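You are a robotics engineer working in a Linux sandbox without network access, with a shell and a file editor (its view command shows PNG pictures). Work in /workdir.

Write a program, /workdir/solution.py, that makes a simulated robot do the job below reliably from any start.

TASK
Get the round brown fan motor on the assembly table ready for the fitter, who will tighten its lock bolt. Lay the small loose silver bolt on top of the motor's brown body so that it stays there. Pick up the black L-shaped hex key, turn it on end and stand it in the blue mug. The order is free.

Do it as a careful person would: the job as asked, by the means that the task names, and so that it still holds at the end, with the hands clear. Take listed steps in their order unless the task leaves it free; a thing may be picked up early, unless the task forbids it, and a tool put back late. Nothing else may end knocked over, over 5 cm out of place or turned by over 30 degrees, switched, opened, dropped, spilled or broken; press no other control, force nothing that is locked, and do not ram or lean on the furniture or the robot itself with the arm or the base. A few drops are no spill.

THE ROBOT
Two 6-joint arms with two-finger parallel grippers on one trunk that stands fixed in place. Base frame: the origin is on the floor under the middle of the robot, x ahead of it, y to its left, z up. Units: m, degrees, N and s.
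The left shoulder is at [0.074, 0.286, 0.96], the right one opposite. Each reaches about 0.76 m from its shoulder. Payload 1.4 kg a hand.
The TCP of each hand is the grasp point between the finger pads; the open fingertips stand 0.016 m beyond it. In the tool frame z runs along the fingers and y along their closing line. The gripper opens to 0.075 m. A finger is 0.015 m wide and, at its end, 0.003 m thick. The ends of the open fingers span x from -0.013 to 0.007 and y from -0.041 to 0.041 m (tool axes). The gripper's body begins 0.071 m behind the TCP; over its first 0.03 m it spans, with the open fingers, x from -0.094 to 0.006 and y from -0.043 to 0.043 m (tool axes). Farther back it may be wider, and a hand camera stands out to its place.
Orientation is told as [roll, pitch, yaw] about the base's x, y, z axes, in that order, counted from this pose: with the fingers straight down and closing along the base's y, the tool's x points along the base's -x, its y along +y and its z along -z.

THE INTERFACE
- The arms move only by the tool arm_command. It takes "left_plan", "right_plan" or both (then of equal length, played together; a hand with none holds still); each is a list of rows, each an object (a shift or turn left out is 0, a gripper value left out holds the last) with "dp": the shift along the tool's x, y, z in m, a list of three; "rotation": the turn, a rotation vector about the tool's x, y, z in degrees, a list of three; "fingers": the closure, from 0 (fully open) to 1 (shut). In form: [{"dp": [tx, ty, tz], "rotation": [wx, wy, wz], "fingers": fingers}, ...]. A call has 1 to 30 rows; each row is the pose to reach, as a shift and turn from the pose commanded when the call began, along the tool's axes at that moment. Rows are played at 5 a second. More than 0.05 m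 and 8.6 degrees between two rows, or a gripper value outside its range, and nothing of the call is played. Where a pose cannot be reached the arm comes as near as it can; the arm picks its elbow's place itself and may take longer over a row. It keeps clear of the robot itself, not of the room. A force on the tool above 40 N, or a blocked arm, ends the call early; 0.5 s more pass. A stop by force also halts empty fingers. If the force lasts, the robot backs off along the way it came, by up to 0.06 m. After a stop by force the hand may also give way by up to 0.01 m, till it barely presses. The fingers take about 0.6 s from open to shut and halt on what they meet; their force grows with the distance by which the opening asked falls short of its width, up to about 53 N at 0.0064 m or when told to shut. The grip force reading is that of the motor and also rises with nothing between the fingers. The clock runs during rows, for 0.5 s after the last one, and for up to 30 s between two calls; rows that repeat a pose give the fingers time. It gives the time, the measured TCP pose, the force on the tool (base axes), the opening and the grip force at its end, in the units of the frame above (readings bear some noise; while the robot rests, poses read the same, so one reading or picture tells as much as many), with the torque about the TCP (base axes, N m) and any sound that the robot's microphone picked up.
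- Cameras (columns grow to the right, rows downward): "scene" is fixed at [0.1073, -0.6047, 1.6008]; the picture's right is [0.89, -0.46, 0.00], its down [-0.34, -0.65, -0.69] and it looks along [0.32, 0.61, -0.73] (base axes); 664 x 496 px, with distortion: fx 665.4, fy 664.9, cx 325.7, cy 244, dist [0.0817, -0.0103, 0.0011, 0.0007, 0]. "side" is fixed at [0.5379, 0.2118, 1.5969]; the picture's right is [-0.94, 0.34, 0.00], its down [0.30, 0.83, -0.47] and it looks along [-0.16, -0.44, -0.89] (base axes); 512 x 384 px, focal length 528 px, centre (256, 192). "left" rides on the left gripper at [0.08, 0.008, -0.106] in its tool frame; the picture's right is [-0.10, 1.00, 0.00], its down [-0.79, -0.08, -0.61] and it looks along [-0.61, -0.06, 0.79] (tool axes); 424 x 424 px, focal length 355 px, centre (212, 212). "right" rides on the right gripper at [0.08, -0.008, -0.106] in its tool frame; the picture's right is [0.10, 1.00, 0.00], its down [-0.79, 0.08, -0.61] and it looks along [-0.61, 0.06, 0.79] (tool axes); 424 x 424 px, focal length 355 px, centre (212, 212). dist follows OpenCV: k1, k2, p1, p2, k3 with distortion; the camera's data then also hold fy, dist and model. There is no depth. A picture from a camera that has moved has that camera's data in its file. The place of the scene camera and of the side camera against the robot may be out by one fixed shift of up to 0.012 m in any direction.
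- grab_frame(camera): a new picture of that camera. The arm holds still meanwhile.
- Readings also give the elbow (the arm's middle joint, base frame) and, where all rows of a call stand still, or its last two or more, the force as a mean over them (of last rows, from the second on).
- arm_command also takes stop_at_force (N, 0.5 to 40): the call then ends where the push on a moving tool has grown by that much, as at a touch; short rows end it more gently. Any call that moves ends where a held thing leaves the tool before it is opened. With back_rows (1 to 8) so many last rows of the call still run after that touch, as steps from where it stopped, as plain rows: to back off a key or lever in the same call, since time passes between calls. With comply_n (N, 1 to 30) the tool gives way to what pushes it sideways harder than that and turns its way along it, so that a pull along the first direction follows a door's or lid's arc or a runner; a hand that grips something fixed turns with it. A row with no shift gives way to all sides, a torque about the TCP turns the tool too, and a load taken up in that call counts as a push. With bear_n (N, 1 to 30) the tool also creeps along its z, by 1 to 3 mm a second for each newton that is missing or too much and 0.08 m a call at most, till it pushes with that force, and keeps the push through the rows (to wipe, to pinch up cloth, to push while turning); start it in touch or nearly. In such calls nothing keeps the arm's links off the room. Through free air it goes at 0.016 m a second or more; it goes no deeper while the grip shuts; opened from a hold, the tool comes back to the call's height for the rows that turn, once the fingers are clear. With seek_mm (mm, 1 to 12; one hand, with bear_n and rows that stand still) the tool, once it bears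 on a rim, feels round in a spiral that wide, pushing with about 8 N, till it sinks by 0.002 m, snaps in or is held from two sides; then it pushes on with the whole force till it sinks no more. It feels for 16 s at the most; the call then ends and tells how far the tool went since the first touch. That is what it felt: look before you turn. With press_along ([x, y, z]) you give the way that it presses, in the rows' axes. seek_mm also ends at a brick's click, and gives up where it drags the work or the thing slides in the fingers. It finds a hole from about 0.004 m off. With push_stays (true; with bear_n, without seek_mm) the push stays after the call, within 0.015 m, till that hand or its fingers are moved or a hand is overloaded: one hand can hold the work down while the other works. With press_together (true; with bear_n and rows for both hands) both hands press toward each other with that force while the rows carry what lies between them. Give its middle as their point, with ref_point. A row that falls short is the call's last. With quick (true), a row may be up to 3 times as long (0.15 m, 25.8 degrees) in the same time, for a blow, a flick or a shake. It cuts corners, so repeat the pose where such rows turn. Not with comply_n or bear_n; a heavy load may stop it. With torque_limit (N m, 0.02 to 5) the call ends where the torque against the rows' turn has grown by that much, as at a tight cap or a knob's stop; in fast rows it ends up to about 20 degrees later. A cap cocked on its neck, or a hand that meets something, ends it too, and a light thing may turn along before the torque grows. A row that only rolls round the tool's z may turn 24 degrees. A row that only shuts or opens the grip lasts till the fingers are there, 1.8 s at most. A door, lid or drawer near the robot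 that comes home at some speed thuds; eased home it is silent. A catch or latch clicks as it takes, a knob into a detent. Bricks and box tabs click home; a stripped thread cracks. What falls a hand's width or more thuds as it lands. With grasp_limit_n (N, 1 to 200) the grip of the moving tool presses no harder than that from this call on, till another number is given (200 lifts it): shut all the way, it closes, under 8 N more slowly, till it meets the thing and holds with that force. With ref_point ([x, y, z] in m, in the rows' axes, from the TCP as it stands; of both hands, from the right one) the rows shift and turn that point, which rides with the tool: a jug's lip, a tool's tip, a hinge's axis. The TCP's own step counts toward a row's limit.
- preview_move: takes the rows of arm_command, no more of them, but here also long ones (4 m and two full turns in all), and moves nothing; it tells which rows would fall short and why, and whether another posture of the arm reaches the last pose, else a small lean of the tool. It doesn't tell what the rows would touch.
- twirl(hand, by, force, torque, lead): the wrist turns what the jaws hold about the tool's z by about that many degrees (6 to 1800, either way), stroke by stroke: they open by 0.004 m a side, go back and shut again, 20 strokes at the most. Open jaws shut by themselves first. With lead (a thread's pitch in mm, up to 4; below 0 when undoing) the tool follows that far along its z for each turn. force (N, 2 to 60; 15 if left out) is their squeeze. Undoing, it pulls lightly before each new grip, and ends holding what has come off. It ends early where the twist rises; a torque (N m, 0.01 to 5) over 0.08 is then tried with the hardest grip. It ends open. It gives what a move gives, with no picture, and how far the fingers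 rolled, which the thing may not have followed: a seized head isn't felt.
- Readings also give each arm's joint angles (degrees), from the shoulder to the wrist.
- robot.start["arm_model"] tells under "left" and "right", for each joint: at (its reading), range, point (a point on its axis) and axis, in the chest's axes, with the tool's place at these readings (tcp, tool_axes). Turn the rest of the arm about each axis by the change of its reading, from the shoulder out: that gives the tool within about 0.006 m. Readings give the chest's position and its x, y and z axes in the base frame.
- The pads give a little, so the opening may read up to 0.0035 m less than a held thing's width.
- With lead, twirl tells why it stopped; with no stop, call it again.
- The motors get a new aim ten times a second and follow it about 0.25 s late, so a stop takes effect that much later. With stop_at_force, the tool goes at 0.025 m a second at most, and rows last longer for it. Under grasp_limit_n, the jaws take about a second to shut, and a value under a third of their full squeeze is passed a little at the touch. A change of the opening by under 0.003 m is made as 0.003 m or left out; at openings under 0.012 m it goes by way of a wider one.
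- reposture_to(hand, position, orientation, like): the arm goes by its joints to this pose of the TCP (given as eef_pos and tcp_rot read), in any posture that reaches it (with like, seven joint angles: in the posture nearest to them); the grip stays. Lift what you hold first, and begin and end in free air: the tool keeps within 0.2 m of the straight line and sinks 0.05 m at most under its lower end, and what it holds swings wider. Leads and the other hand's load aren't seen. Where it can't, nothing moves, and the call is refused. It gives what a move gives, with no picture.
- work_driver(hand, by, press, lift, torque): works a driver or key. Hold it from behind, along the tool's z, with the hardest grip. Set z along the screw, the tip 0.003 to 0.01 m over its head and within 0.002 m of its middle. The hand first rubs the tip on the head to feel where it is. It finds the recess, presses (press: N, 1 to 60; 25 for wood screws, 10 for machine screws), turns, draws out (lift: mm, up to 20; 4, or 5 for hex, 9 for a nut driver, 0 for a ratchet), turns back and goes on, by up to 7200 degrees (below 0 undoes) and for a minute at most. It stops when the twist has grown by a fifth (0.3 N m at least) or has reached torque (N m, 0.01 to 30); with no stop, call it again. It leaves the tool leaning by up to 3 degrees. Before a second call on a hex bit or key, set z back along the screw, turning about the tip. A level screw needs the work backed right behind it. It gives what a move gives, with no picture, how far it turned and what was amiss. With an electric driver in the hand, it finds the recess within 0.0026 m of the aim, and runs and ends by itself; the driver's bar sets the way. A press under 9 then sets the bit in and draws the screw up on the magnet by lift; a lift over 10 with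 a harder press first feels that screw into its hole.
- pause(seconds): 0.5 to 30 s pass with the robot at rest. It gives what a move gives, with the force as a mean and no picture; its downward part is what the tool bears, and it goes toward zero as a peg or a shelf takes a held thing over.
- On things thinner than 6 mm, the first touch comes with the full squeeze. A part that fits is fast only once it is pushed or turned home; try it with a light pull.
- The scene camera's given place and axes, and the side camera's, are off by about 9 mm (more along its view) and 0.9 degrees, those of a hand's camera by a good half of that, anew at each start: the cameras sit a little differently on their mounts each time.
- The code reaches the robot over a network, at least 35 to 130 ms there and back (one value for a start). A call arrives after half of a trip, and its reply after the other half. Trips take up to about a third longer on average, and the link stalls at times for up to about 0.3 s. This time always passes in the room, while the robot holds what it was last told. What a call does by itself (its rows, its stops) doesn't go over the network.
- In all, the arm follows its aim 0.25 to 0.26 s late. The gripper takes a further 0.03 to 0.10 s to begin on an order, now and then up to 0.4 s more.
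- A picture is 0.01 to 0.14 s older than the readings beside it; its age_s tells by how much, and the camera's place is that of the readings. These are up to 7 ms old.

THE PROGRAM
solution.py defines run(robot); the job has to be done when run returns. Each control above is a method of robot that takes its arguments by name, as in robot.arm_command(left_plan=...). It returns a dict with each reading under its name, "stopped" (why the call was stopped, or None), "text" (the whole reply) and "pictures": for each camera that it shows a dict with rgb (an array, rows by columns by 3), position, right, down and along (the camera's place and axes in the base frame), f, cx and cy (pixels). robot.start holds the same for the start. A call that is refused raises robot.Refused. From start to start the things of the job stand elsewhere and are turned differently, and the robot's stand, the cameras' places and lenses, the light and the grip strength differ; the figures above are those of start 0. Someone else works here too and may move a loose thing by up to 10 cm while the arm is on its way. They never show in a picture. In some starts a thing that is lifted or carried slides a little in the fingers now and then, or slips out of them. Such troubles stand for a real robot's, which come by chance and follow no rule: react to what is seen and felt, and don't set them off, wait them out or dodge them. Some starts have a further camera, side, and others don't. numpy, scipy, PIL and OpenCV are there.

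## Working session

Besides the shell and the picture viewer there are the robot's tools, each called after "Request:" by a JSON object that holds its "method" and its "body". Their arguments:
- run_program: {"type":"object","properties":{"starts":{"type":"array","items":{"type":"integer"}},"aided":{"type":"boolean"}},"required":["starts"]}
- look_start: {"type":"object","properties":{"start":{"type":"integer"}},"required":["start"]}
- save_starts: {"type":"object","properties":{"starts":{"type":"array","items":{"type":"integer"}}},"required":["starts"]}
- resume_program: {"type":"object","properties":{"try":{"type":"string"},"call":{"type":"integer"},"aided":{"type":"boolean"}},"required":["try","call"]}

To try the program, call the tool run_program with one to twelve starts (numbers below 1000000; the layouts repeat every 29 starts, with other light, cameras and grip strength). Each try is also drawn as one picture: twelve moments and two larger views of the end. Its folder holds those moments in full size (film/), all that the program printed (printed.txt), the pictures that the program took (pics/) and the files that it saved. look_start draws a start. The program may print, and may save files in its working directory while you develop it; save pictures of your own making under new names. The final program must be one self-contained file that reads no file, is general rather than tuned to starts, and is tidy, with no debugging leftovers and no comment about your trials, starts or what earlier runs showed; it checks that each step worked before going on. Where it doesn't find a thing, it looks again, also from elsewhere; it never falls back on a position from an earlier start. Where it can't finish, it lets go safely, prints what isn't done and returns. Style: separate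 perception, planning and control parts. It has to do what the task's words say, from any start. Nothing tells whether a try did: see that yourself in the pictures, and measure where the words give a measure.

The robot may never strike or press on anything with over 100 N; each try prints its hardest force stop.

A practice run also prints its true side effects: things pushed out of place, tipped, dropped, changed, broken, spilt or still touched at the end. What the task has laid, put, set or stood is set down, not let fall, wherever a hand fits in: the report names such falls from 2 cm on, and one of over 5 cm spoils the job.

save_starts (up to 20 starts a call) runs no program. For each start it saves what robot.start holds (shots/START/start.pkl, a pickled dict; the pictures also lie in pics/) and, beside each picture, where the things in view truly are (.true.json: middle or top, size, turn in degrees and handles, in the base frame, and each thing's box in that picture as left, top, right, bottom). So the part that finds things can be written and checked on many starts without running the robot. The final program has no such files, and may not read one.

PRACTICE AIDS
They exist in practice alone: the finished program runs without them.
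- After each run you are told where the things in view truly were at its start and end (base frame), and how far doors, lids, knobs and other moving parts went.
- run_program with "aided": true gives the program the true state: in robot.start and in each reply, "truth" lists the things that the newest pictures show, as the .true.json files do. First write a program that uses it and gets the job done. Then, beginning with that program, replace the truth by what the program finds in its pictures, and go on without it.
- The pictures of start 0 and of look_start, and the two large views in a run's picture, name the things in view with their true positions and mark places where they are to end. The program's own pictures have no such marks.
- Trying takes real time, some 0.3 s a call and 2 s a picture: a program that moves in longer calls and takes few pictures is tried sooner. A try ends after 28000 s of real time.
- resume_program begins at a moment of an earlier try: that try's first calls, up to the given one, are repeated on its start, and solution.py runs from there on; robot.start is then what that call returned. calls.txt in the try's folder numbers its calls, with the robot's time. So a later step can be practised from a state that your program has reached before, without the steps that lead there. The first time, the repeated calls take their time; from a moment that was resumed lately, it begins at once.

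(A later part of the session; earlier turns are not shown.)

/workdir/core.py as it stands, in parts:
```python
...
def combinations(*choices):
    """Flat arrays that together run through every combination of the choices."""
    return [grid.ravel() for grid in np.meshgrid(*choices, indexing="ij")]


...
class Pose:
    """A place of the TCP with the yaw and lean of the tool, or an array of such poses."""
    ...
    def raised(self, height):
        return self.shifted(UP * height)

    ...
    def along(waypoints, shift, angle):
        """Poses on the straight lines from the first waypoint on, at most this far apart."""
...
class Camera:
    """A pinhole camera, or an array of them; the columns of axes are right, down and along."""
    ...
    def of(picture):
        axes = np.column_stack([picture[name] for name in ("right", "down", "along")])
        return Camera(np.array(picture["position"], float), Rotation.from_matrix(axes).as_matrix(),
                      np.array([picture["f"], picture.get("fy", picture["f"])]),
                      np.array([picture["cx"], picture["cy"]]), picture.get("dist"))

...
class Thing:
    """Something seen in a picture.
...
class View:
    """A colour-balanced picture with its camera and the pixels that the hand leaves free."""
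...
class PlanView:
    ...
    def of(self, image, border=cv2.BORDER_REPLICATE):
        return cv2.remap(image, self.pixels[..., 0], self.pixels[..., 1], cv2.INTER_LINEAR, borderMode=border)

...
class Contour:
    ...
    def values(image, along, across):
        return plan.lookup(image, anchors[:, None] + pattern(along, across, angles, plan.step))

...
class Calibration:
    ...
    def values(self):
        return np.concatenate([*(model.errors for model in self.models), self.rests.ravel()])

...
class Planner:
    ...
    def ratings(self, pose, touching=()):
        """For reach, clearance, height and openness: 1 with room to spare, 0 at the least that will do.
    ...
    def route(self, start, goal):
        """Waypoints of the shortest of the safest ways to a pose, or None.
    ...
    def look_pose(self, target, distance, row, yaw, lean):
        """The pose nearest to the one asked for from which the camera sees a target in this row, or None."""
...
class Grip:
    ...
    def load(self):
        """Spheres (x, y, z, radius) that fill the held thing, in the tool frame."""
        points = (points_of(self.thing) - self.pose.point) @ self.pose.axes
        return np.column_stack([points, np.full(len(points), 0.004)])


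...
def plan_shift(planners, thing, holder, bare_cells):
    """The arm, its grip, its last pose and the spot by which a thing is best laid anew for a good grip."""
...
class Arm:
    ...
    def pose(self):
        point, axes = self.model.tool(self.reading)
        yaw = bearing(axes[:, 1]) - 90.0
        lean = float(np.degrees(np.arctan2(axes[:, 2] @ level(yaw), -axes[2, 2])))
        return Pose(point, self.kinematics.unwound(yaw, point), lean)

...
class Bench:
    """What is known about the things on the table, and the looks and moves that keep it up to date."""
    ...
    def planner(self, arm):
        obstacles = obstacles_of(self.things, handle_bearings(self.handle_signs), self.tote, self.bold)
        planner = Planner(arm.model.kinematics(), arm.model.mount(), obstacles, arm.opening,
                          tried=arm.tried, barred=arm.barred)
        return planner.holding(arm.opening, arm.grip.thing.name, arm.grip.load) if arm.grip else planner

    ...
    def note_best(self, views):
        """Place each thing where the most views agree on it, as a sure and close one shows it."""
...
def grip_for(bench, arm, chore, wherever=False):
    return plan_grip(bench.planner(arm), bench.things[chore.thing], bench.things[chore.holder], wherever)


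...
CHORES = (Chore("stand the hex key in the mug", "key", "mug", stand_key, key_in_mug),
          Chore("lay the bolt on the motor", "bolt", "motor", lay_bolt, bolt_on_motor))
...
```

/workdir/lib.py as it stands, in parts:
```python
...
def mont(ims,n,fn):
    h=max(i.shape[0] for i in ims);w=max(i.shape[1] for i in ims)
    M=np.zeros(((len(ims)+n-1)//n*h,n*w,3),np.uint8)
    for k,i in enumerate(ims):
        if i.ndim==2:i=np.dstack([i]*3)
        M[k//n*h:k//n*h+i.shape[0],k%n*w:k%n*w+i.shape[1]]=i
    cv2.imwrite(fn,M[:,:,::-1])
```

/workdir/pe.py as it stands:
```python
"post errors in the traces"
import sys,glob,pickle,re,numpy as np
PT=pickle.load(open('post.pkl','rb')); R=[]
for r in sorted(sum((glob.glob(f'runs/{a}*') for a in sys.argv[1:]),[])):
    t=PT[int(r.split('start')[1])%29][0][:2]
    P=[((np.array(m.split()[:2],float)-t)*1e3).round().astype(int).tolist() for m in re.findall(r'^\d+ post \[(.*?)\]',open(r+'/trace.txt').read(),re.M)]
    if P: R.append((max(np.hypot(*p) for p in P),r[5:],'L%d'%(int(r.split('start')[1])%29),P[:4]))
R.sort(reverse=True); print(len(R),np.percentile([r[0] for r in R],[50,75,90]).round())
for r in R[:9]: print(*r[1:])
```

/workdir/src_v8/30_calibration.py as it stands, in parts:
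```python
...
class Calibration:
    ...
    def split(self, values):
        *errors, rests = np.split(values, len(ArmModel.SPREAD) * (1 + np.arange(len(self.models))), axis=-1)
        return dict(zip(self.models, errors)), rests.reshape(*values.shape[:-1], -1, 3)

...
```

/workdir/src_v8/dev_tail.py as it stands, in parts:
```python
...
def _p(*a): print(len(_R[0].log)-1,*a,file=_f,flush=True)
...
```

View /workdir/view/a.png

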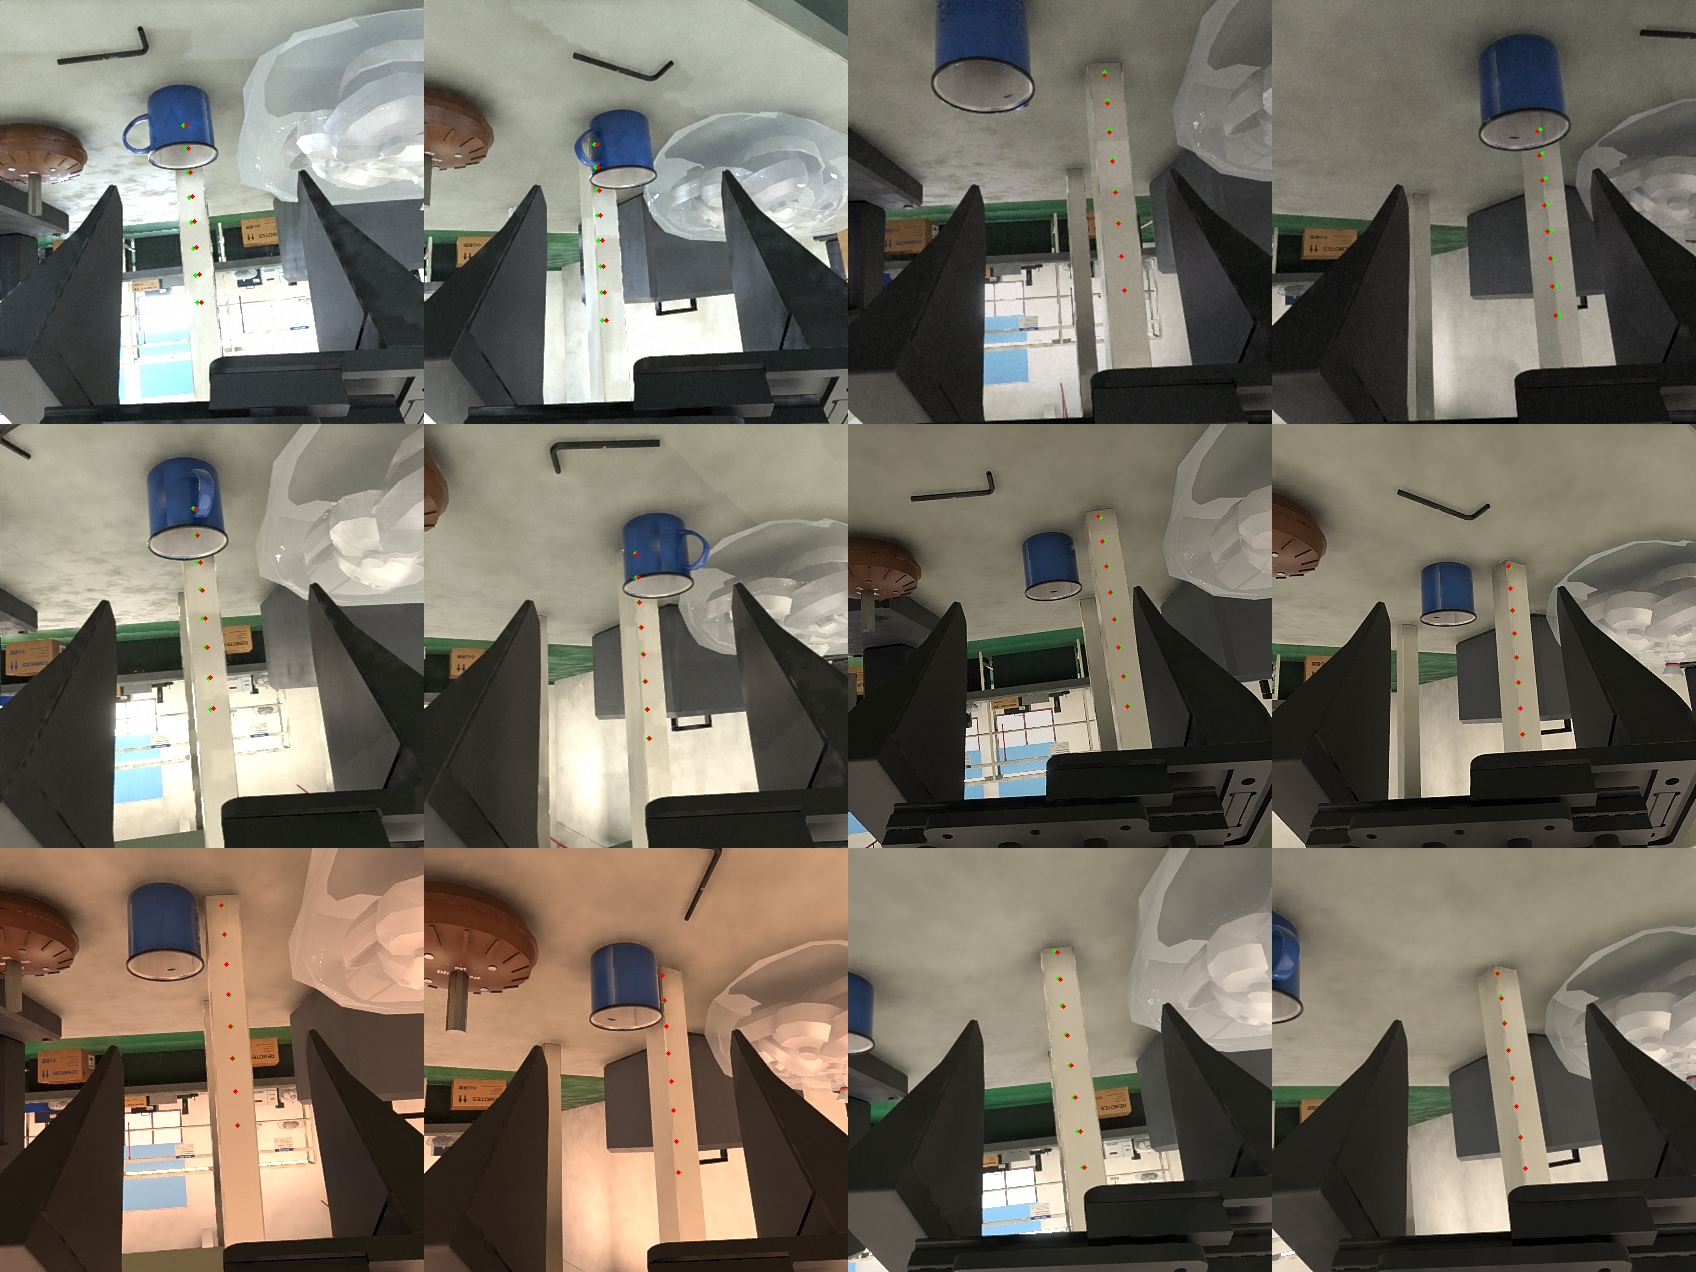

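```bash
cd /workdir && export OMP_NUM_THREADS=1 && cat build.py src/odd_tail.py | head -70; cat > sb.py <<'E'
import pickle,types
from core import *
st=pickle.load(open(f'shots/0/start.pkl','rb')); b=Bench(types.SimpleNamespace(start=st)); arm=b.arms['left']
b.note_best([View(st['pictures'][n]['rgb'],Camera.of(st['pictures'][n])) for n in b.fixed_cameras]); b.things['post']=Thing('post',np.array([.603,.27,.78]))
g=Pose(np.array([.45,.1,.98]),-20.,20.); print(arm.pose, b.planner(arm).route(arm.pose,g))
arm.barred.append(Pose.along([arm.pose,g],.04,20.)[0]); print(arm.barred, b.planner(arm).ratings(arm.pose)); print(b.planner(arm).route(arm.pose,g))
for c in CHORES:
    for a in b.arms.values():
        gr=grip_for(b,a,c); print(c.thing,a.hand,gr and (gr.pose,gr.worth))
        if gr: a.barred.append(gr.pose.raised(.03)); gr=grip_for(b,a,c); print('   barred:',gr and (gr.pose,gr.worth))
print(b.planner(arm).look_pose(np.array([.5,.1,.8]),.27,120,-20.,20.))
print(plan_shift({a:b.planner(a) for a in b.arms.values()},b.things['key'],b.things['mug'],np.column_stack(combinations(np.arange(.35,.7,.005),np.arange(-.3,.3,.005),[.78]))) is not None)
E
python3 sb.py | cut -c1-260
```

```text
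import glob,sys
s='\n\n'.join(open(f).read() for f in sorted(glob.glob('/workdir/src/[0-9]*.py')))
open('/workdir/core.py','w').write(s)
if len(sys.argv)>1: s+='\n\n'+open('/workdir/src/'+sys.argv[1]+'_tail.py').read()
open('/workdir/solution.py','w').write(s)
exec(open('/workdir/src/dev_tail.py').read())
import os,random
KINDS=[('key','tight'),('key','askew'),('key','short'),('key','steep'),('bolt','across'),('bolt','tight'),('bolt','askew'),('bolt','endsteep'),('bolt','steep'),('key','back')]
def _cands(pl,t,kind):
    holds=[(t.heading,0.0),(t.heading,0.009)] if t.name=='bolt' else [(t.heading,s*KEY_LONG) for s in(.16,.45,.9)]
    if kind=='short': holds=[(t.heading+90*t.side,s*KEY_SHORT) for s in(.5,.75)]
    leans={'steep':[40,50],'endsteep':[40,50],'back':[-30,-20]}.get(kind,[-10,0,10,20,30])
    if kind=='endsteep': G=bolt_grips(pl,t,leans)
    else: G=[grip_across(pl,t,t.place+d*level(h),h+s,float(l),0,TIGHT_OPENING if kind=='tight' else NARROW_OPENING) for h,d in holds for s in([-30,30,150,210] if kind=='askew' else [0,180]) for l in leans]
    return [g for g in G if pl.rating_of_grip(g)>.1]
def scramble(b):
    n=0
    while True:
        try: os.mkdir(f'/workdir/oddlock/{n}'); break
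        except FileExistsError: n+=1
    rng=np.random.default_rng(n); name,kind=KINDS[n%len(KINDS)]; ch=[c for c in CHORES if c.thing==name][0]
    arm=nearest_arm(b,name); b.inspect(arm,ch.holder,name); t=b.things[name]; pl=b.planner(arm); G=_cands(pl,t,kind)
    _p('ODD',n,name,kind,len(G))
    if not G: return
    g=G[rng.integers(len(G))]; bare=b.bare_table(); edge=bare[:,0].min(); best=None
    for k in range(400):
        h=t.heading+rng.uniform(-70,70); mid=middle_of(t)+level(rng.uniform(0,360))*rng.uniform(.02,.13)
        s=replace(t,place=mid-(KEY_LONG/2*level(h) if name=='key' else 0),heading=h); P=points_of(s)
        room=min(o.distance(P).min() for o in pl.obstacles if o.name not in('table',name))
        pose=pose_like(g,pl,replace(s,heading=np.array(h)))
        if room<.008 or P[:,0].min()<edge-.01 or pl.rating_of_grip(g,pose)<.05: continue
        if best is None or room<best[0]: best=room,pose,s
        if room<.02 or k>rng.integers(40,400): break
    if best is None: return
    _p('ODD room',round(best[0],3),_ps(g.pose))
    pick_up(b,arm,name,lambda th:adapted(b,arm,g,th)); lay_on_table(b,arm,best[1],best[2])
    b.locate(arm,name); _p('ODD laid off by',((middle_of(b.things[name])-middle_of(best[2]))*1e3).round(),round(float(wrap(b.things[name].heading-best[2].heading))))
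_sv0=Bench.survey
def _sv1(b):
    _sv0(b)
    with noting_setbacks(): scramble(b)
    recover(b); put_back(b)
    for a in b.arms.values(): a.tried.clear()
Bench.survey=_sv1
Pose(point=array([0.2712, 0.036 , 1.0128]), yaw=np.float64(-0.2006981267386223), lean=0.40000121840287045) [Pose(point=array([0.45, 0.1 , 0.98]), yaw=-20.0, lean=20.0)]
[Pose(point=array([0.30696, 0.0488 , 1.00624]), yaw=np.float64(-4.160558501390898), lean=np.float64(4.320000974722296))] [-0.30482835  1.          1.         -0.66257346]
[Pose(point=array([0.22745873, 0.09065072, 1.0128    ]), yaw=np.float64(-0.2006981267386223), lean=0.40000121840287045), Pose(point=array([0.38770945, 0.13193568, 0.99      ]), yaw=-20.0, lean=20.0), Pose(point=array([0.45, 0.1 , 0.98]), yaw=-20.0, lean=20.0)]
key left None
key right (Pose(point=array([ 0.4475332 , -0.04606903,  0.79637956]), yaw=np.float64(-0.12493762726621327), lean=np.float64(4.0)), np.float64(0.6298542160425472))
   barred: None
bolt left None
bolt right (Pose(point=array([ 0.52769263, -0.28394979,  0.79646205]), yaw=np.float64(-94.14285714285714), lean=np.float64(5.0)), np.float64(0.6128092691298911))
   barred: (Pose(point=array([ 0.52726187, -0.28989679,  0.79703663]), yaw=np.float64(85.85714285714286), lean=np.float64(25.0)), np.float64(0.12371563737642988))
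Pose(point=array([0.43249252, 0.12708204, 0.92420621]), yaw=np.float64(-20.000000000000004), lean=np.float64(20.0))
True
```

```bash
cd /workdir && cat > src/nopost_tail.py <<'E'
exec(open('/workdir/src/dev_tail.py').read())
import os
_n=0
while True:
    try: os.mkdir(f'/workdir/nplock/{_n}'); break
    except FileExistsError: _n+=1
_fp=find_post; _need=(3,5,99,4)[_n%4]
def find_post(views):
    _p('NEED',_need,len(views)); return _fp(views) if len(views)>=_need else None
E
mkdir -p nplock && python3 build.py nopost
```

```text
(no output)
```

Request:
{"method": "run_program", "body": {"starts": [2088,2101,2107,2110,2091,2096], "aided": true}}

```text
start 2088: the program ran to its end; ended at 208 s after 145 calls; force stops 0; side effects: none; picture: runs/036_start2088/film.png
truly, at the start (base frame, m): mounting bolt middle [0.499, -0.289, 0.784], turned 179.0 degrees; fan motor middle [0.469, -0.188, 0.837], turned 175.0 degrees; hex key middle [0.413, -0.058, 0.782], turned 179.0 degrees; mug top [0.61, -0.023, 0.784], turned 70.0 degrees; enamel mug middle [0.615, -0.009, 0.82], turned 70.0 degrees
truly, at the end (base frame, m): mounting bolt middle [0.446, -0.194, 0.839], turned -70.0 degrees; fan motor middle [0.469, -0.188, 0.837], turned 175.0 degrees; hex key middle [0.631, -0.033, 0.831], turned 161.0 degrees; mug top [0.61, -0.023, 0.784], turned 70.0 degrees; bale of parts middle [0.516, 0.567, 0.871], turned -93.0 degrees

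start 2101: the program ran to its end; ended at 206 s after 144 calls; force stops 0; side effects: none; picture: runs/036_start2101/film.png
truly, at the start (base frame, m): mounting bolt middle [0.517, -0.125, 0.784], turned -50.0 degrees; fan motor middle [0.56, 0.02, 0.837], turned -85.0 degrees; hex key middle [0.403, 0.174, 0.782], turned -154.0 degrees; mug top [0.543, 0.199, 0.784], turned 6.0 degrees; enamel mug middle [0.558, 0.2, 0.82], turned 6.0 degrees; parts tote middle [0.554, -0.7, 0.85], turned -91.0 degrees
truly, at the end (base frame, m): mounting bolt middle [0.54, 0.007, 0.839], turned -56.0 degrees; fan motor middle [0.56, 0.02, 0.837], turned -85.0 degrees; hex key middle [0.572, 0.213, 0.82], turned 58.0 degrees; mug top [0.543, 0.199, 0.784], turned 6.0 degrees; bale of parts middle [0.466, 0.567, 0.871], turned -93.0 degrees; parts tote middle [0.554, -0.7, 0.85], turned -91.0 degrees

start 2107: the program ran to its end; ended at 165 s after 110 calls; force stops 0; side effects: none; picture: runs/036_start2107/film.png
truly, at the start (base frame, m): mounting bolt middle [0.377, -0.246, 0.784], turned 18.0 degrees; fan motor middle [0.641, -0.006, 0.837], turned -109.0 degrees; hex key middle [0.457, 0.15, 0.782], turned 91.0 degrees; mug top [0.576, 0.215, 0.784], turned -102.0 degrees; enamel mug middle [0.573, 0.2, 0.82], turned -102.0 degrees
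truly, at the end (base frame, m): mounting bolt middle [0.62, -0.012, 0.839], turned 112.0 degrees; fan motor middle [0.641, -0.006, 0.837], turned -109.0 degrees; hex key middle [0.59, 0.217, 0.826], turned -143.0 degrees; mug top [0.576, 0.215, 0.784], turned -102.0 degrees; bale of parts middle [0.566, 0.517, 0.871], turned -93.0 degrees; parts tote middle [0.537, -0.704, 0.85], turned -91.0 degrees

start 2110: the program ran to its end; ended at 135 s after 101 calls; force stops 0; side effects: none; picture: runs/036_start2110/film.png
truly, at the start (base frame, m): mounting bolt middle [0.499, -0.198, 0.784], turned 120.0 degrees; fan motor middle [0.553, -0.052, 0.837], turned 81.0 degrees; hex key middle [0.453, 0.131, 0.782], turned -57.0 degrees; enamel mug middle [0.522, 0.255, 0.82], turned 167.0 degrees
truly, at the end (base frame, m): mounting bolt middle [0.53, -0.062, 0.839], turned 116.0 degrees; fan motor middle [0.553, -0.052, 0.837], turned 81.0 degrees; hex key middle [0.562, 0.272, 0.82], turned 66.0 degrees; bale of parts middle [0.516, 0.567, 0.871], turned -93.0 degrees

start 2091: the program ran to its end; ended at 208 s after 154 calls; force stops 0; side effects: none; picture: runs/036_start2091/film.png
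truly, at the start (base frame, m): mounting bolt middle [0.415, -0.302, 0.784], turned 48.0 degrees; fan motor middle [0.431, -0.167, 0.837], turned -170.0 degrees; hex key middle [0.391, 0.188, 0.782], turned 8.0 degrees; mug top [0.472, 0.061, 0.784], turned -25.0 degrees; enamel mug middle [0.486, 0.055, 0.82], turned -25.0 degrees; parts tote middle [0.532, -0.75, 0.85], turned -91.0 degrees
truly, at the end (base frame, m): mounting bolt middle [0.41, -0.171, 0.839], turned 110.0 degrees; fan motor middle [0.431, -0.167, 0.837], turned -170.0 degrees; hex key middle [0.491, 0.047, 0.831], turned 143.0 degrees; mug top [0.472, 0.061, 0.784], turned -25.0 degrees; bale of parts middle [0.516, 0.517, 0.871], turned -93.0 degrees; parts tote middle [0.532, -0.75, 0.85], turned -91.0 degrees
Setback: the key is no longer where it was
Setback: the key has slipped out of the left hand

start 2096: the program ran to its end; ended at 666 s after 313 calls; force stops 0; side effects: none; picture: runs/036_start2096/film.png
truly, at the start (base frame, m): mounting bolt middle [0.34, -0.495, 0.784], turned 28.0 degrees; fan motor middle [0.475, -0.34, 0.837], turned -17.0 degrees; hex key middle [0.384, -0.006, 0.782], turned 175.0 degrees; mug top [0.581, 0.124, 0.784], turned -146.0 degrees; bale of parts middle [0.516, 0.567, 0.871], turned -93.0 degrees; enamel mug middle [0.569, 0.116, 0.82], turned -146.0 degrees
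truly, at the end (base frame, m): mounting bolt middle [0.451, -0.337, 0.839], turned 85.0 degrees; fan motor middle [0.475, -0.34, 0.837], turned -17.0 degrees; hex key middle [0.384, -0.006, 0.782], turned 175.0 degrees; mug top [0.581, 0.124, 0.784], turned -146.0 degrees; bale of parts middle [0.516, 0.567, 0.871], turned -93.0 degrees
Setback: no way to take the key to the mug
Setback: no way to take the key to the mug
Setback: no way to take the key to the mug
Setback: no way to take the key to the mug
Setback: no way to take the key to the mug
Setback: no way to take the key to the mug
Setback: no way to take the key to the mug
Setback: no way to take the key to the mug
Setback: no way to take the key to the mug
Setback: no way to take the key to the mug
Setback: no way to take the key to the mug
Setback: no way to take the key to the mug
Setback: no way to take the key to the mug
Setback: no way to take the key to the mug
Not done: stand the hex key in the mug
```

```bash
cd /workdir && for r in runs/036*; do echo $r $(grep NEED $r/trace.txt | head -4 | tr '\n' ';') $(grep -m1 'post \[' $r/trace.txt); done; python3 pe.py 036 | head -8
```

```text
runs/036_start2088 14 NEED 3 2;17 NEED 3 3;22 NEED 3 3;59 NEED 3 3; 17 post [0.604 0.264 0.78 ] h0 s0.89
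runs/036_start2091 13 NEED 4 2;16 NEED 4 3;18 NEED 4 4;35 NEED 4 4; 18 post [0.588 0.22 0.78 ] h0 s0.76
runs/036_start2096 13 NEED 99 2;16 NEED 99 3;18 NEED 99 4;20 NEED 99 5;
runs/036_start2101 14 NEED 5 2;17 NEED 5 3;19 NEED 5 4;21 NEED 5 5; 21 post [0.552 0.272 0.78 ] h0 s0.76
runs/036_start2107 14 NEED 5 2;17 NEED 5 3;19 NEED 5 4;21 NEED 5 5; 21 post [0.648 0.212 0.78 ] h0 s0.71
runs/036_start2110 14 NEED 3 2;17 NEED 3 3;21 NEED 3 3;66 NEED 3 3; 17 post [0.6 0.272 0.78 ] h0 s0.65
5 [ 5.  9. 13.]
036_start2091 L3 [[-15, 1], [-11, 1], [-15, -3], [-15, -3]]
036_start2107 L19 [[-5, -7], [-5, -7], [3, -3]]
036_start2088 L0 [[1, -5], [-3, -1], [1, -1], [1, -1]]
036_start2110 L22 [[-3, 3], [1, 3], [1, 3]]
036_start2101 L13 [[-1, 3], [-1, -1], [3, 3], [3, 3]]
```

```bash
cd /workdir && python3 build.py && python3 unused.py; awk 'length>120' solution.py; python3 -c "import ast;ast.parse(open('solution.py').read())"; grep -n "open(\|import \|print(" solution.py; wc -l solution.py; cat src/30_calibration.py; md5sum solution.py
```

```text
once ['__getitem__']
6:from contextlib import contextmanager
7:from copy import copy
8:from dataclasses import dataclass, field, replace
9:from typing import Callable
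11:import cv2
12:import numpy as np
13:from scipy import ndimage
14:from scipy.optimize import least_squares
15:from scipy.spatial import cKDTree
16:from scipy.spatial.transform import Rotation
1536:        print(f"Setback: {setback}")
2168:        print(f"Not done: {chore.wording}")
2168 solution.py
# ---------------------------------------------------------------------------
# Calibration
# ---------------------------------------------------------------------------
class ArmModel:
    """Turns one arm's postures as read into true poses, given the errors of its joints, base and camera mount.

    The joints may be out by some degrees each, but all errors together shift the TCP little in the
    usual working pose. Methods take the errors found so far, or an array of other sets of errors.
    """
    JOINTS, MOUNT_TURN, MOUNT_SHIFT, BASE_SHIFT = slice(0, 6), slice(6, 9), slice(9, 12), slice(12, 15)
    SPREAD = np.r_[0.8, 1.5, 2.5, 4.0, 1.6, 2.4, np.repeat([0.5, 0.005, 0.02], 3)]
    USUAL_SHIFT = 0.003

    def __init__(self, kinematics, mount):
        self.given_kinematics, self.given_mount = kinematics, mount
        self.usual = kinematics.posture(np.r_[kinematics.base[:2] + [0.4, 0.0], TABLE_Z + 0.02], tool_axes(0.0, 10.0))
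        self.errors = np.zeros(len(self.SPREAD))
        self.fingertips, self.touches = {}, []

    def kinematics(self):
        return self.given_kinematics.offset(self.errors[self.JOINTS], self.errors[self.BASE_SHIFT])

    def mount(self, errors=None):
        errors = self.errors if errors is None else errors
        return self.given_mount.placed(self.given_mount.position + errors[..., self.MOUNT_SHIFT],
                                       turn(errors[..., self.MOUNT_TURN]) @ self.given_mount.axes)

    def tool(self, reading, errors=None):
        """True TCP and tool axes at a reading."""
        errors = self.errors if errors is None else errors
        point, axes = reading.with_joints_turned(errors[..., self.JOINTS])
        return point + errors[..., self.BASE_SHIFT], axes

    def as_read(self, pose):
        """TCP and tool axes that the motors read when the tool is truly at a pose."""
        posture = self.given_kinematics.posture(pose.point - self.errors[self.BASE_SHIFT], pose.axes)
        return posture.with_joints_turned(-self.errors[self.JOINTS])

    def camera(self, reading, errors=None):
        point, axes = self.tool(reading, errors)
        mount = self.mount(errors)
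        return mount.placed(point + turned(axes, mount.position), axes @ mount.axes)

    def residuals(self, errors):
        yield errors / self.SPREAD
        yield (self.tool(self.usual, errors)[0] - self.usual.point) / self.USUAL_SHIFT
        for side, pixels in self.fingertips.items():
            yield (self.mount(errors).project(fingertip(side)) - np.median(pixels, axis=0)) / 0.7
        for reading in self.touches:
            point, axes = self.tool(reading, errors)
            yield (point[:, 2:] + (axes[:, 2] @ FINGER_ENDS.T).min(1, keepdims=True) - TABLE_Z) / 0.0012


class Calibration:
    """Fits the errors of both arms to all that is known so far.

    That is where the fingertips show in the pictures, where the fingers have
    touched the table, that the motor and the mug stand upright, and that a resting
    thing is in one place from all viewpoints.
    """
    MISFIT_OF_MOVED_THING = 30.0

    def __init__(self, models):
        self.models = list(models)
        self.sightings, self.rests, self.last_rest = [], np.zeros((0, 3)), {}
        self.misfit = 0.0

    def add_fingertip(self, model, side, pixel):
        model.fingertips.setdefault(side, []).append(pixel)
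        self.fit()

    def add_touch(self, model, reading):
        model.touches.append(reading)
        self.fit()

    def add_sighting(self, model, reading, thing):
        """Take in a sighting; one that does not fit the earlier ones means that the thing has moved."""
        values, misfit = self.values, self.misfit
        if thing.name in self.last_rest:
            self.sightings.append((model, reading, thing, self.last_rest[thing.name]))
            self.fit()
            if self.misfit < misfit + self.MISFIT_OF_MOVED_THING:
                return
            self.sightings.pop()
            self.values = values
        self.last_rest[thing.name] = len(self.rests)
        self.rests = np.r_[self.rests, [np.r_[thing.place[:2], thing.heading or 0.0]]]
        self.sightings.append((model, reading, thing, self.last_rest[thing.name]))
        self.fit()

    def forget(self, name):
        self.last_rest.pop(name, None)

    def placed(self, thing):
        """The thing at the place that fits all its sightings."""
        if thing.name not in self.last_rest:
            return thing
        return replace(thing, place=np.r_[self.rests[self.last_rest[thing.name], :2], thing.place[2]])

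    @property
    def values(self):
        return np.concatenate([*(model.errors for model in self.models), self.rests.ravel()])

    @values.setter
    def values(self, values):
        errors, self.rests = self.split(values)
        for model in self.models:
            model.errors = errors[model]

    def split(self, values):
        *errors, rests = np.split(values, len(ArmModel.SPREAD) * (1 + np.arange(len(self.models))), axis=-1)
        return dict(zip(self.models, errors)), rests.reshape(*values.shape[:-1], -1, 3)

    def residuals(self, values):
        """A row of residuals for each row of values."""
        errors, rests = self.split(values)
        parts = [((rests - self.rests) / [1.0, 1.0, 100.0]).reshape(len(values), -1)]
        for model in self.models:
            parts += model.residuals(errors[model])
        for model, reading, thing, rest in self.sightings:
            camera = model.camera(reading, errors[model])
            place = rests[:, rest] * [1, 1, 0] + UP * (TABLE_Z + REST_HEIGHT[thing.name])
            marks = [place + turned(turn(rests[:, rest] * UP), own) for own, _ in thing.marks]
            parts += [(camera.project(mark) - pixel) / 2.0 for mark, (_, pixel) in zip(marks, thing.marks)]
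            if thing.distance:
                distance = np.linalg.norm(marks[0] - camera.position, axis=1, keepdims=True)
                parts.append((distance / thing.distance - 1) / 0.015)
            if thing.upright:
                direction, doubt = thing.upright
                parts.append(np.degrees(camera.axes @ direction)[:, :2] / np.hypot(0.6, 0.5 * doubt))
        return np.concatenate(parts, axis=1)

    def fit(self):
        scale = np.r_[np.tile(ArmModel.SPREAD, len(self.models)), np.tile([0.01, 0.01, 5.0], len(self.rests))]

        def slopes(values):
            rows = self.residuals(np.r_[[values], values + np.diag(1e-4 * scale)])
            return (rows[1:] - rows[0]).T / (1e-4 * scale)

        result = least_squares(lambda values: self.residuals(values[None])[0], self.values, slopes,
                               x_scale=scale, loss="huber", f_scale=2.5, ftol=1e-4, max_nfev=25)
        self.values, self.misfit = result.x, 2 * result.cost
272272017c6971e47f1f4f8496dc3008  solution.py
```

Request:
{"method": "run_program", "body": {"starts": [5812,5813,5814,5815,5816,5817,5818,5819,5820,5821,5822,5823]}}

```text
start 5812: the program ran to its end; ended at 137 s after 97 calls; force stops 0; side effects: none; picture: runs/037_start5812/film.png
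truly, at the start (base frame, m): mounting bolt middle [0.296, -0.43, 0.784], turned -58.0 degrees; fan motor middle [0.459, -0.197, 0.837], turned 35.0 degrees; hex key middle [0.349, -0.002, 0.782], turned -69.0 degrees; mug top [0.514, -0.014, 0.784], turned 84.0 degrees; bale of parts middle [0.466, 0.517, 0.871], turned -93.0 degrees; enamel mug middle [0.516, 0.001, 0.82], turned 84.0 degrees
truly, at the end (base frame, m): mounting bolt middle [0.439, -0.204, 0.839], turned -74.0 degrees; fan motor middle [0.459, -0.197, 0.837], turned 35.0 degrees; hex key middle [0.536, -0.002, 0.83], turned -138.0 degrees; bale of parts middle [0.466, 0.517, 0.871], turned -93.0 degrees

start 5813: the program ran to its end; ended at 186 s after 134 calls; force stops 0; side effects: none; picture: runs/037_start5813/film.png
truly, at the start (base frame, m): mounting bolt middle [0.517, -0.125, 0.784], turned -50.0 degrees; fan motor middle [0.56, 0.02, 0.837], turned -85.0 degrees; hex key middle [0.403, 0.174, 0.782], turned -154.0 degrees; mug top [0.543, 0.199, 0.784], turned 6.0 degrees; enamel mug middle [0.558, 0.2, 0.82], turned 6.0 degrees; parts tote middle [0.554, -0.7, 0.85], turned -91.0 degrees
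truly, at the end (base frame, m): mounting bolt middle [0.539, 0.008, 0.839], turned -57.0 degrees; fan motor middle [0.56, 0.02, 0.837], turned -85.0 degrees; hex key middle [0.571, 0.212, 0.82], turned 41.0 degrees; mug top [0.543, 0.199, 0.784], turned 6.0 degrees; bale of parts middle [0.466, 0.567, 0.871], turned -93.0 degrees; parts tote middle [0.554, -0.7, 0.85], turned -91.0 degrees

start 5814: the program ran to its end; ended at 246 s after 191 calls; force stops 0; side effects: none; picture: runs/037_start5814/film.png
truly, at the start (base frame, m): mounting bolt middle [0.387, -0.233, 0.784], turned 165.0 degrees; fan motor middle [0.531, -0.127, 0.837], turned 32.0 degrees; hex key middle [0.416, 0.196, 0.782], turned -175.0 degrees; enamel mug middle [0.551, 0.156, 0.82], turned 146.0 degrees; parts tote middle [0.547, -0.7, 0.85], turned -91.0 degrees
truly, at the end (base frame, m): mounting bolt middle [0.512, -0.134, 0.839], turned 110.0 degrees; fan motor middle [0.531, -0.127, 0.837], turned 32.0 degrees; hex key middle [0.581, 0.14, 0.828], turned 163.0 degrees; bale of parts middle [0.466, 0.567, 0.871], turned -93.0 degrees; parts tote middle [0.547, -0.7, 0.85], turned -91.0 degrees
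Setback: the key has slipped out of the left hand
Setback: the key has slipped out of the left hand
Setback: the key has slipped out of the left hand

start 5815: the program ran to its end; ended at 126 s after 99 calls; force stops 0; side effects: none; picture: runs/037_start5815/film.png
truly, at the start (base frame, m): mounting bolt middle [0.444, -0.32, 0.784], turned 74.0 degrees; fan motor middle [0.522, -0.183, 0.837], turned 117.0 degrees; hex key middle [0.368, -0.088, 0.782], turned 88.0 degrees; enamel mug middle [0.404, 0.091, 0.82], turned -11.0 degrees
truly, at the end (base frame, m): mounting bolt middle [0.5, -0.186, 0.839], turned 102.0 degrees; fan motor middle [0.522, -0.183, 0.837], turned 117.0 degrees; hex key middle [0.404, 0.115, 0.831], turned -127.0 degrees; bale of parts middle [0.466, 0.567, 0.871], turned -93.0 degrees; parts tote middle [0.437, -0.84, 0.85], turned -91.0 degrees

start 5816: the program ran to its end; ended at 215 s after 157 calls; force stops 0; side effects: none; picture: runs/037_start5816/film.png
truly, at the start (base frame, m): mounting bolt middle [0.585, -0.236, 0.784], turned 97.0 degrees; fan motor middle [0.667, -0.037, 0.837], turned -94.0 degrees; hex key middle [0.488, 0.117, 0.782], turned 23.0 degrees; mug top [0.667, 0.176, 0.784], turned -54.0 degrees; enamel mug middle [0.676, 0.164, 0.82], turned -54.0 degrees
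truly, at the end (base frame, m): mounting bolt middle [0.647, -0.044, 0.839], turned 113.0 degrees; fan motor middle [0.667, -0.037, 0.837], turned -94.0 degrees; hex key middle [0.689, 0.183, 0.831], turned -135.0 degrees; mug top [0.667, 0.176, 0.784], turned -54.0 degrees; bale of parts middle [0.566, 0.567, 0.871], turned -93.0 degrees
Setback: the key is no longer where it was

start 5817: the program ran to its end; ended at 134 s after 100 calls; force stops 0; side effects: none; picture: runs/037_start5817/film.png
truly, at the start (base frame, m): mounting bolt middle [0.463, -0.109, 0.784], turned -125.0 degrees; fan motor middle [0.599, 0.009, 0.837], turned 160.0 degrees; hex key middle [0.437, 0.073, 0.782], turned 145.0 degrees; enamel mug middle [0.605, 0.187, 0.82], turned 43.0 degrees
truly, at the end (base frame, m): mounting bolt middle [0.583, -0.001, 0.839], turned -60.0 degrees; fan motor middle [0.599, 0.009, 0.837], turned 160.0 degrees; hex key middle [0.61, 0.174, 0.826], turned 176.0 degrees; mug top [0.594, 0.177, 0.784], turned 43.0 degrees; bale of parts middle [0.516, 0.567, 0.871], turned -93.0 degrees

start 5818: the program ran to its end; ended at 154 s after 114 calls; force stops 0; side effects: none; picture: runs/037_start5818/film.png
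truly, at the start (base frame, m): mounting bolt middle [0.358, -0.098, 0.784], turned -64.0 degrees; fan motor middle [0.542, -0.034, 0.837], turned -146.0 degrees; hex key middle [0.319, 0.248, 0.782], turned -61.0 degrees; mug top [0.468, 0.179, 0.784], turned -82.0 degrees; enamel mug middle [0.47, 0.164, 0.82], turned -82.0 degrees
truly, at the end (base frame, m): mounting bolt middle [0.521, -0.047, 0.839], turned -61.0 degrees; fan motor middle [0.542, -0.034, 0.837], turned -146.0 degrees; hex key middle [0.5, 0.178, 0.82], turned -7.0 degrees; mug top [0.468, 0.179, 0.784], turned -82.0 degrees; bale of parts middle [0.466, 0.567, 0.871], turned -93.0 degrees; parts tote middle [0.469, -0.7, 0.85], turned -91.0 degrees
Setback: the key is no longer where it was

start 5819: the program ran to its end; ended at 139 s after 100 calls; force stops 0; side effects: none; picture: runs/037_start5819/film.png
truly, at the start (base frame, m): mounting bolt middle [0.377, -0.246, 0.784], turned 18.0 degrees; fan motor middle [0.641, -0.006, 0.837], turned -109.0 degrees; hex key middle [0.457, 0.15, 0.782], turned 91.0 degrees; mug top [0.576, 0.215, 0.784], turned -102.0 degrees; enamel mug middle [0.573, 0.2, 0.82], turned -102.0 degrees
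truly, at the end (base frame, m): mounting bolt middle [0.617, -0.015, 0.839], turned 111.0 degrees; fan motor middle [0.641, -0.006, 0.837], turned -109.0 degrees; hex key middle [0.591, 0.225, 0.831], turned -82.0 degrees; bale of parts middle [0.566, 0.517, 0.871], turned -93.0 degrees; parts tote middle [0.537, -0.704, 0.85], turned -91.0 degrees

start 5820: the program ran to its end; ended at 191 s after 129 calls; force stops 0; side effects: none; picture: runs/037_start5820/film.png
truly, at the start (base frame, m): mounting bolt middle [0.445, -0.222, 0.784], turned 35.0 degrees; fan motor middle [0.536, -0.011, 0.837], turned 98.0 degrees; hex key middle [0.347, 0.076, 0.782], turned 41.0 degrees; enamel mug middle [0.583, 0.151, 0.82], turned 172.0 degrees; bale of parts middle [0.516, 0.517, 0.871], turned -93.0 degrees
truly, at the end (base frame, m): mounting bolt middle [0.517, -0.02, 0.839], turned 123.0 degrees; fan motor middle [0.536, -0.011, 0.837], turned 98.0 degrees; hex key middle [0.628, 0.157, 0.821], turned 51.0 degrees; mug top [0.598, 0.149, 0.784], turned 172.0 degrees; bale of parts middle [0.516, 0.517, 0.871], turned -93.0 degrees; parts tote middle [0.487, -0.708, 0.85], turned -91.0 degrees
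Setback: the key has slipped out of the left hand

start 5821: the program ran to its end; ended at 200 s after 154 calls; force stops 0; side effects: none; picture: runs/037_start5821/film.png
truly, at the start (base frame, m): mounting bolt middle [0.387, -0.223, 0.784], turned -8.0 degrees; fan motor middle [0.353, -0.057, 0.837], turned 92.0 degrees; hex key middle [0.321, 0.295, 0.782], turned 117.0 degrees; enamel mug middle [0.461, 0.197, 0.82], turned 27.0 degrees; parts tote middle [0.379, -0.65, 0.85], turned -91.0 degrees
truly, at the end (base frame, m): mounting bolt middle [0.336, -0.072, 0.839], turned -48.0 degrees; fan motor middle [0.353, -0.057, 0.837], turned 92.0 degrees; hex key middle [0.475, 0.184, 0.831], turned -179.0 degrees; mug top [0.449, 0.19, 0.784], turned 28.0 degrees; parts tote middle [0.379, -0.65, 0.85], turned -91.0 degrees; bale of parts middle [0.466, 0.617, 0.871], turned -93.0 degrees
Setback: the key is no longer where it was

start 5822: the program ran to its end; ended at 146 s after 111 calls; force stops 0; side effects: none; picture: runs/037_start5822/film.png
truly, at the start (base frame, m): mounting bolt middle [0.499, -0.198, 0.784], turned 120.0 degrees; fan motor middle [0.553, -0.052, 0.837], turned 81.0 degrees; hex key middle [0.453, 0.131, 0.782], turned -57.0 degrees; mug top [0.537, 0.252, 0.784], turned 167.0 degrees; enamel mug middle [0.522, 0.255, 0.82], turned 167.0 degrees
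truly, at the end (base frame, m): mounting bolt middle [0.53, -0.062, 0.839], turned 116.0 degrees; fan motor middle [0.553, -0.052, 0.837], turned 81.0 degrees; hex key middle [0.56, 0.271, 0.827], turned 15.0 degrees; mug top [0.537, 0.252, 0.784], turned 167.0 degrees; bale of parts middle [0.516, 0.567, 0.871], turned -93.0 degrees

start 5823: the program ran to its end; ended at 144 s after 101 calls; force stops 0; side effects: none; picture: runs/037_start5823/film.png
truly, at the start (base frame, m): mounting bolt middle [0.373, -0.339, 0.784], turned 169.0 degrees; fan motor middle [0.375, -0.148, 0.837], turned 162.0 degrees; hex key middle [0.362, 0.139, 0.782], turned -84.0 degrees; mug top [0.542, 0.139, 0.784], turned 69.0 degrees; enamel mug middle [0.547, 0.153, 0.82], turned 69.0 degrees; parts tote middle [0.437, -0.838, 0.85], turned -91.0 degrees
truly, at the end (base frame, m): mounting bolt middle [0.379, -0.222, 0.839], turned 104.0 degrees; fan motor middle [0.403, -0.217, 0.837], turned 162.0 degrees; hex key middle [0.565, 0.134, 0.831], turned 179.0 degrees; mug top [0.542, 0.139, 0.784], turned 69.0 degrees; bale of parts middle [0.466, 0.567, 0.871], turned -93.0 degrees; parts tote middle [0.437, -0.838, 0.85], turned -91.0 degrees
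```

```bash
cd /workdir && md5sum solution.py; cat pv.py; ls runs/037_start5823 runs/037_start5823/film; cat runs/037_start5823/printed.txt; ls runs/037_start5823/pics | grep png | tr '\n' ' '
```

```text
272272017c6971e47f1f4f8496dc3008  solution.py
"left survey shots with the true post drawn"
import sys,pickle,sv,lib
from core import *
PT=pickle.load(open('post.pkl','rb')); ims=[]
for r in sys.argv[1:]:
    for d in sv.shots(r):
        if d['name']=='survey' and d['hand']=='left' and d['read'][1][2,2]>-.85:
            im=np.clip(sv.view(d).colour,0,255).astype(np.uint8).copy(); t=PT[int(r.split('start')[1])%29][0]
            for u in Camera(*d['cam']).project(np.array([t+[a,b,h] for a in(-.018,.018) for b in(-.018,.018) for h in np.arange(0,.27,.04)])): cv2.circle(im,tuple(np.rint(u).astype(int)),1,(255,0,0),-1)
            cv2.putText(im,r,(3,14),0,.5,(255,255,0),1); ims.append(cv2.resize(im,None,fx=.75,fy=.75,interpolation=cv2.INTER_AREA))
lib.mont(ims,4,'view/a.png')
runs/037_start5823:
calls.txt
film
film.png
pics
printed.txt
solution.py

runs/037_start5823/film:
00_0s.png
01_11s.png
02_28s.png
03_40s.png
04_51s.png
05_64s.png
06_81s.png
07_93s.png
08_105s.png
09_116s.png
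10_130s.png
11_144s.png
000_left.png 000_right.png 000_scene.png 000_side.png 002_left.png 005_left.png 007_left.png 010_left.png 014_right.png 016_right.png 021_left.png 024_left.png 027_left.png 031_left.png 040_left.png 045_left.png 061_left.png 073_left.png 081_right.png 083_right.png 086_right.png 090_right.png 099_right.png 104_right.png 107_right.png 122_right.png 
```

View /workdir/runs/037_start5823/film.png

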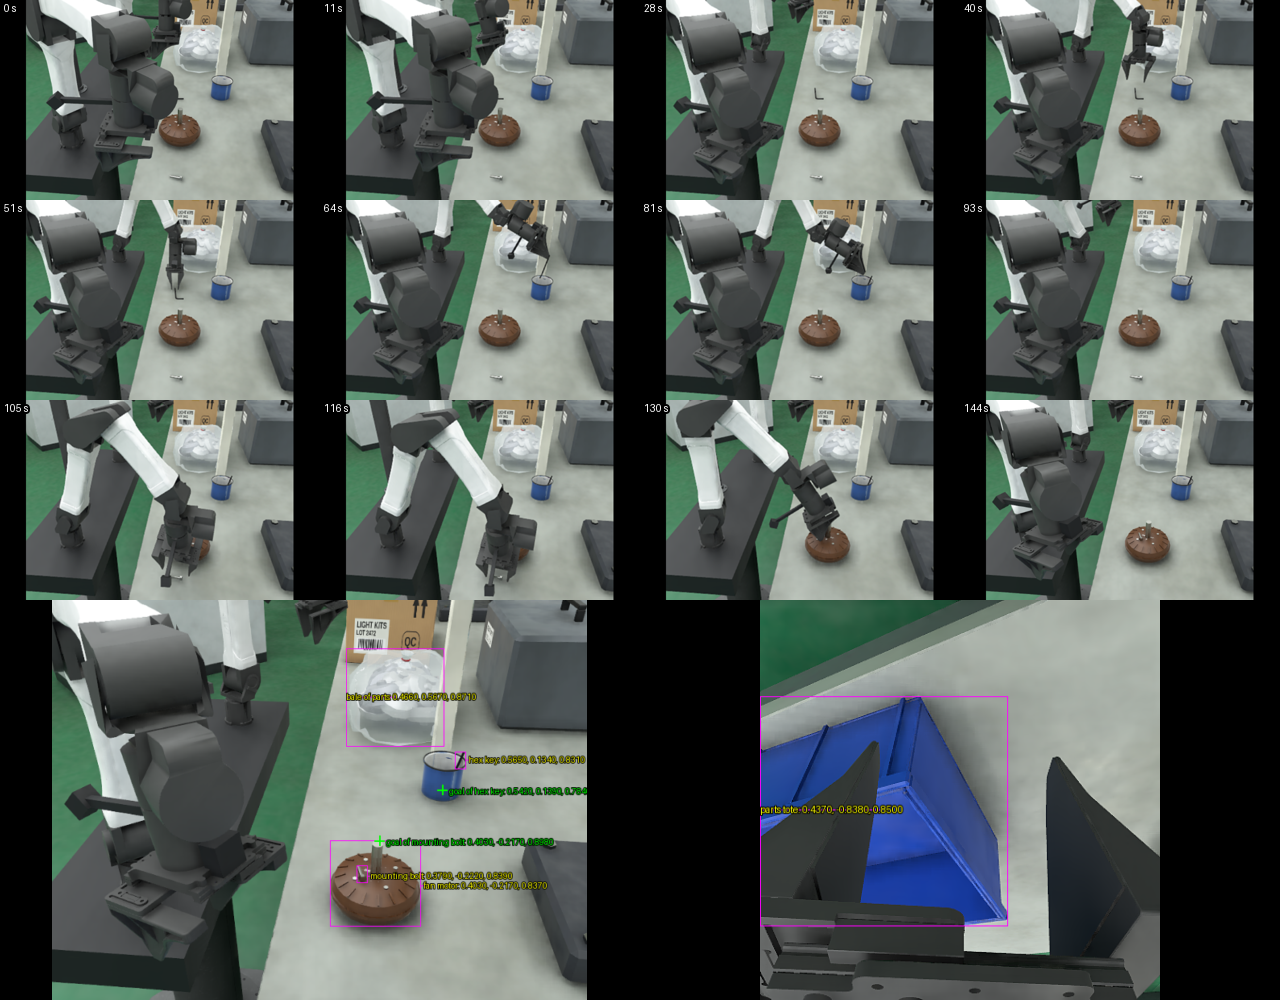

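```bash
cd /workdir && cat > ends.py <<'E'
"ends.py NNN: last film frame (cropped) and last hand picture of each try"
import sys,glob,cv2,lib,numpy as np
ims=[]
for r in sorted(glob.glob(f'runs/{sys.argv[1]}*')):
    f=cv2.imread(sorted(glob.glob(r+'/film/*.png'))[-1])[...,::-1]; h,w=f.shape[:2]
    a=cv2.resize(f[int(.12*h):,w-int(.88*h)-int(.02*w):w-int(.02*w)],(280,280),interpolation=cv2.INTER_AREA).copy()
    b=cv2.imread(sorted(p for p in glob.glob(r+'/pics/*.png') if 'left' in p or 'right' in p)[-1])[...,::-1]
    b=cv2.resize(b[:280,72:352],(280,280)); cv2.putText(a,r.split('start')[1],(3,16),0,.6,(255,255,0),2); ims+=[a,b]
lib.mont(ims,6,'view/a.png')
E
python3 ends.py 037
```

```text
(no output)
```

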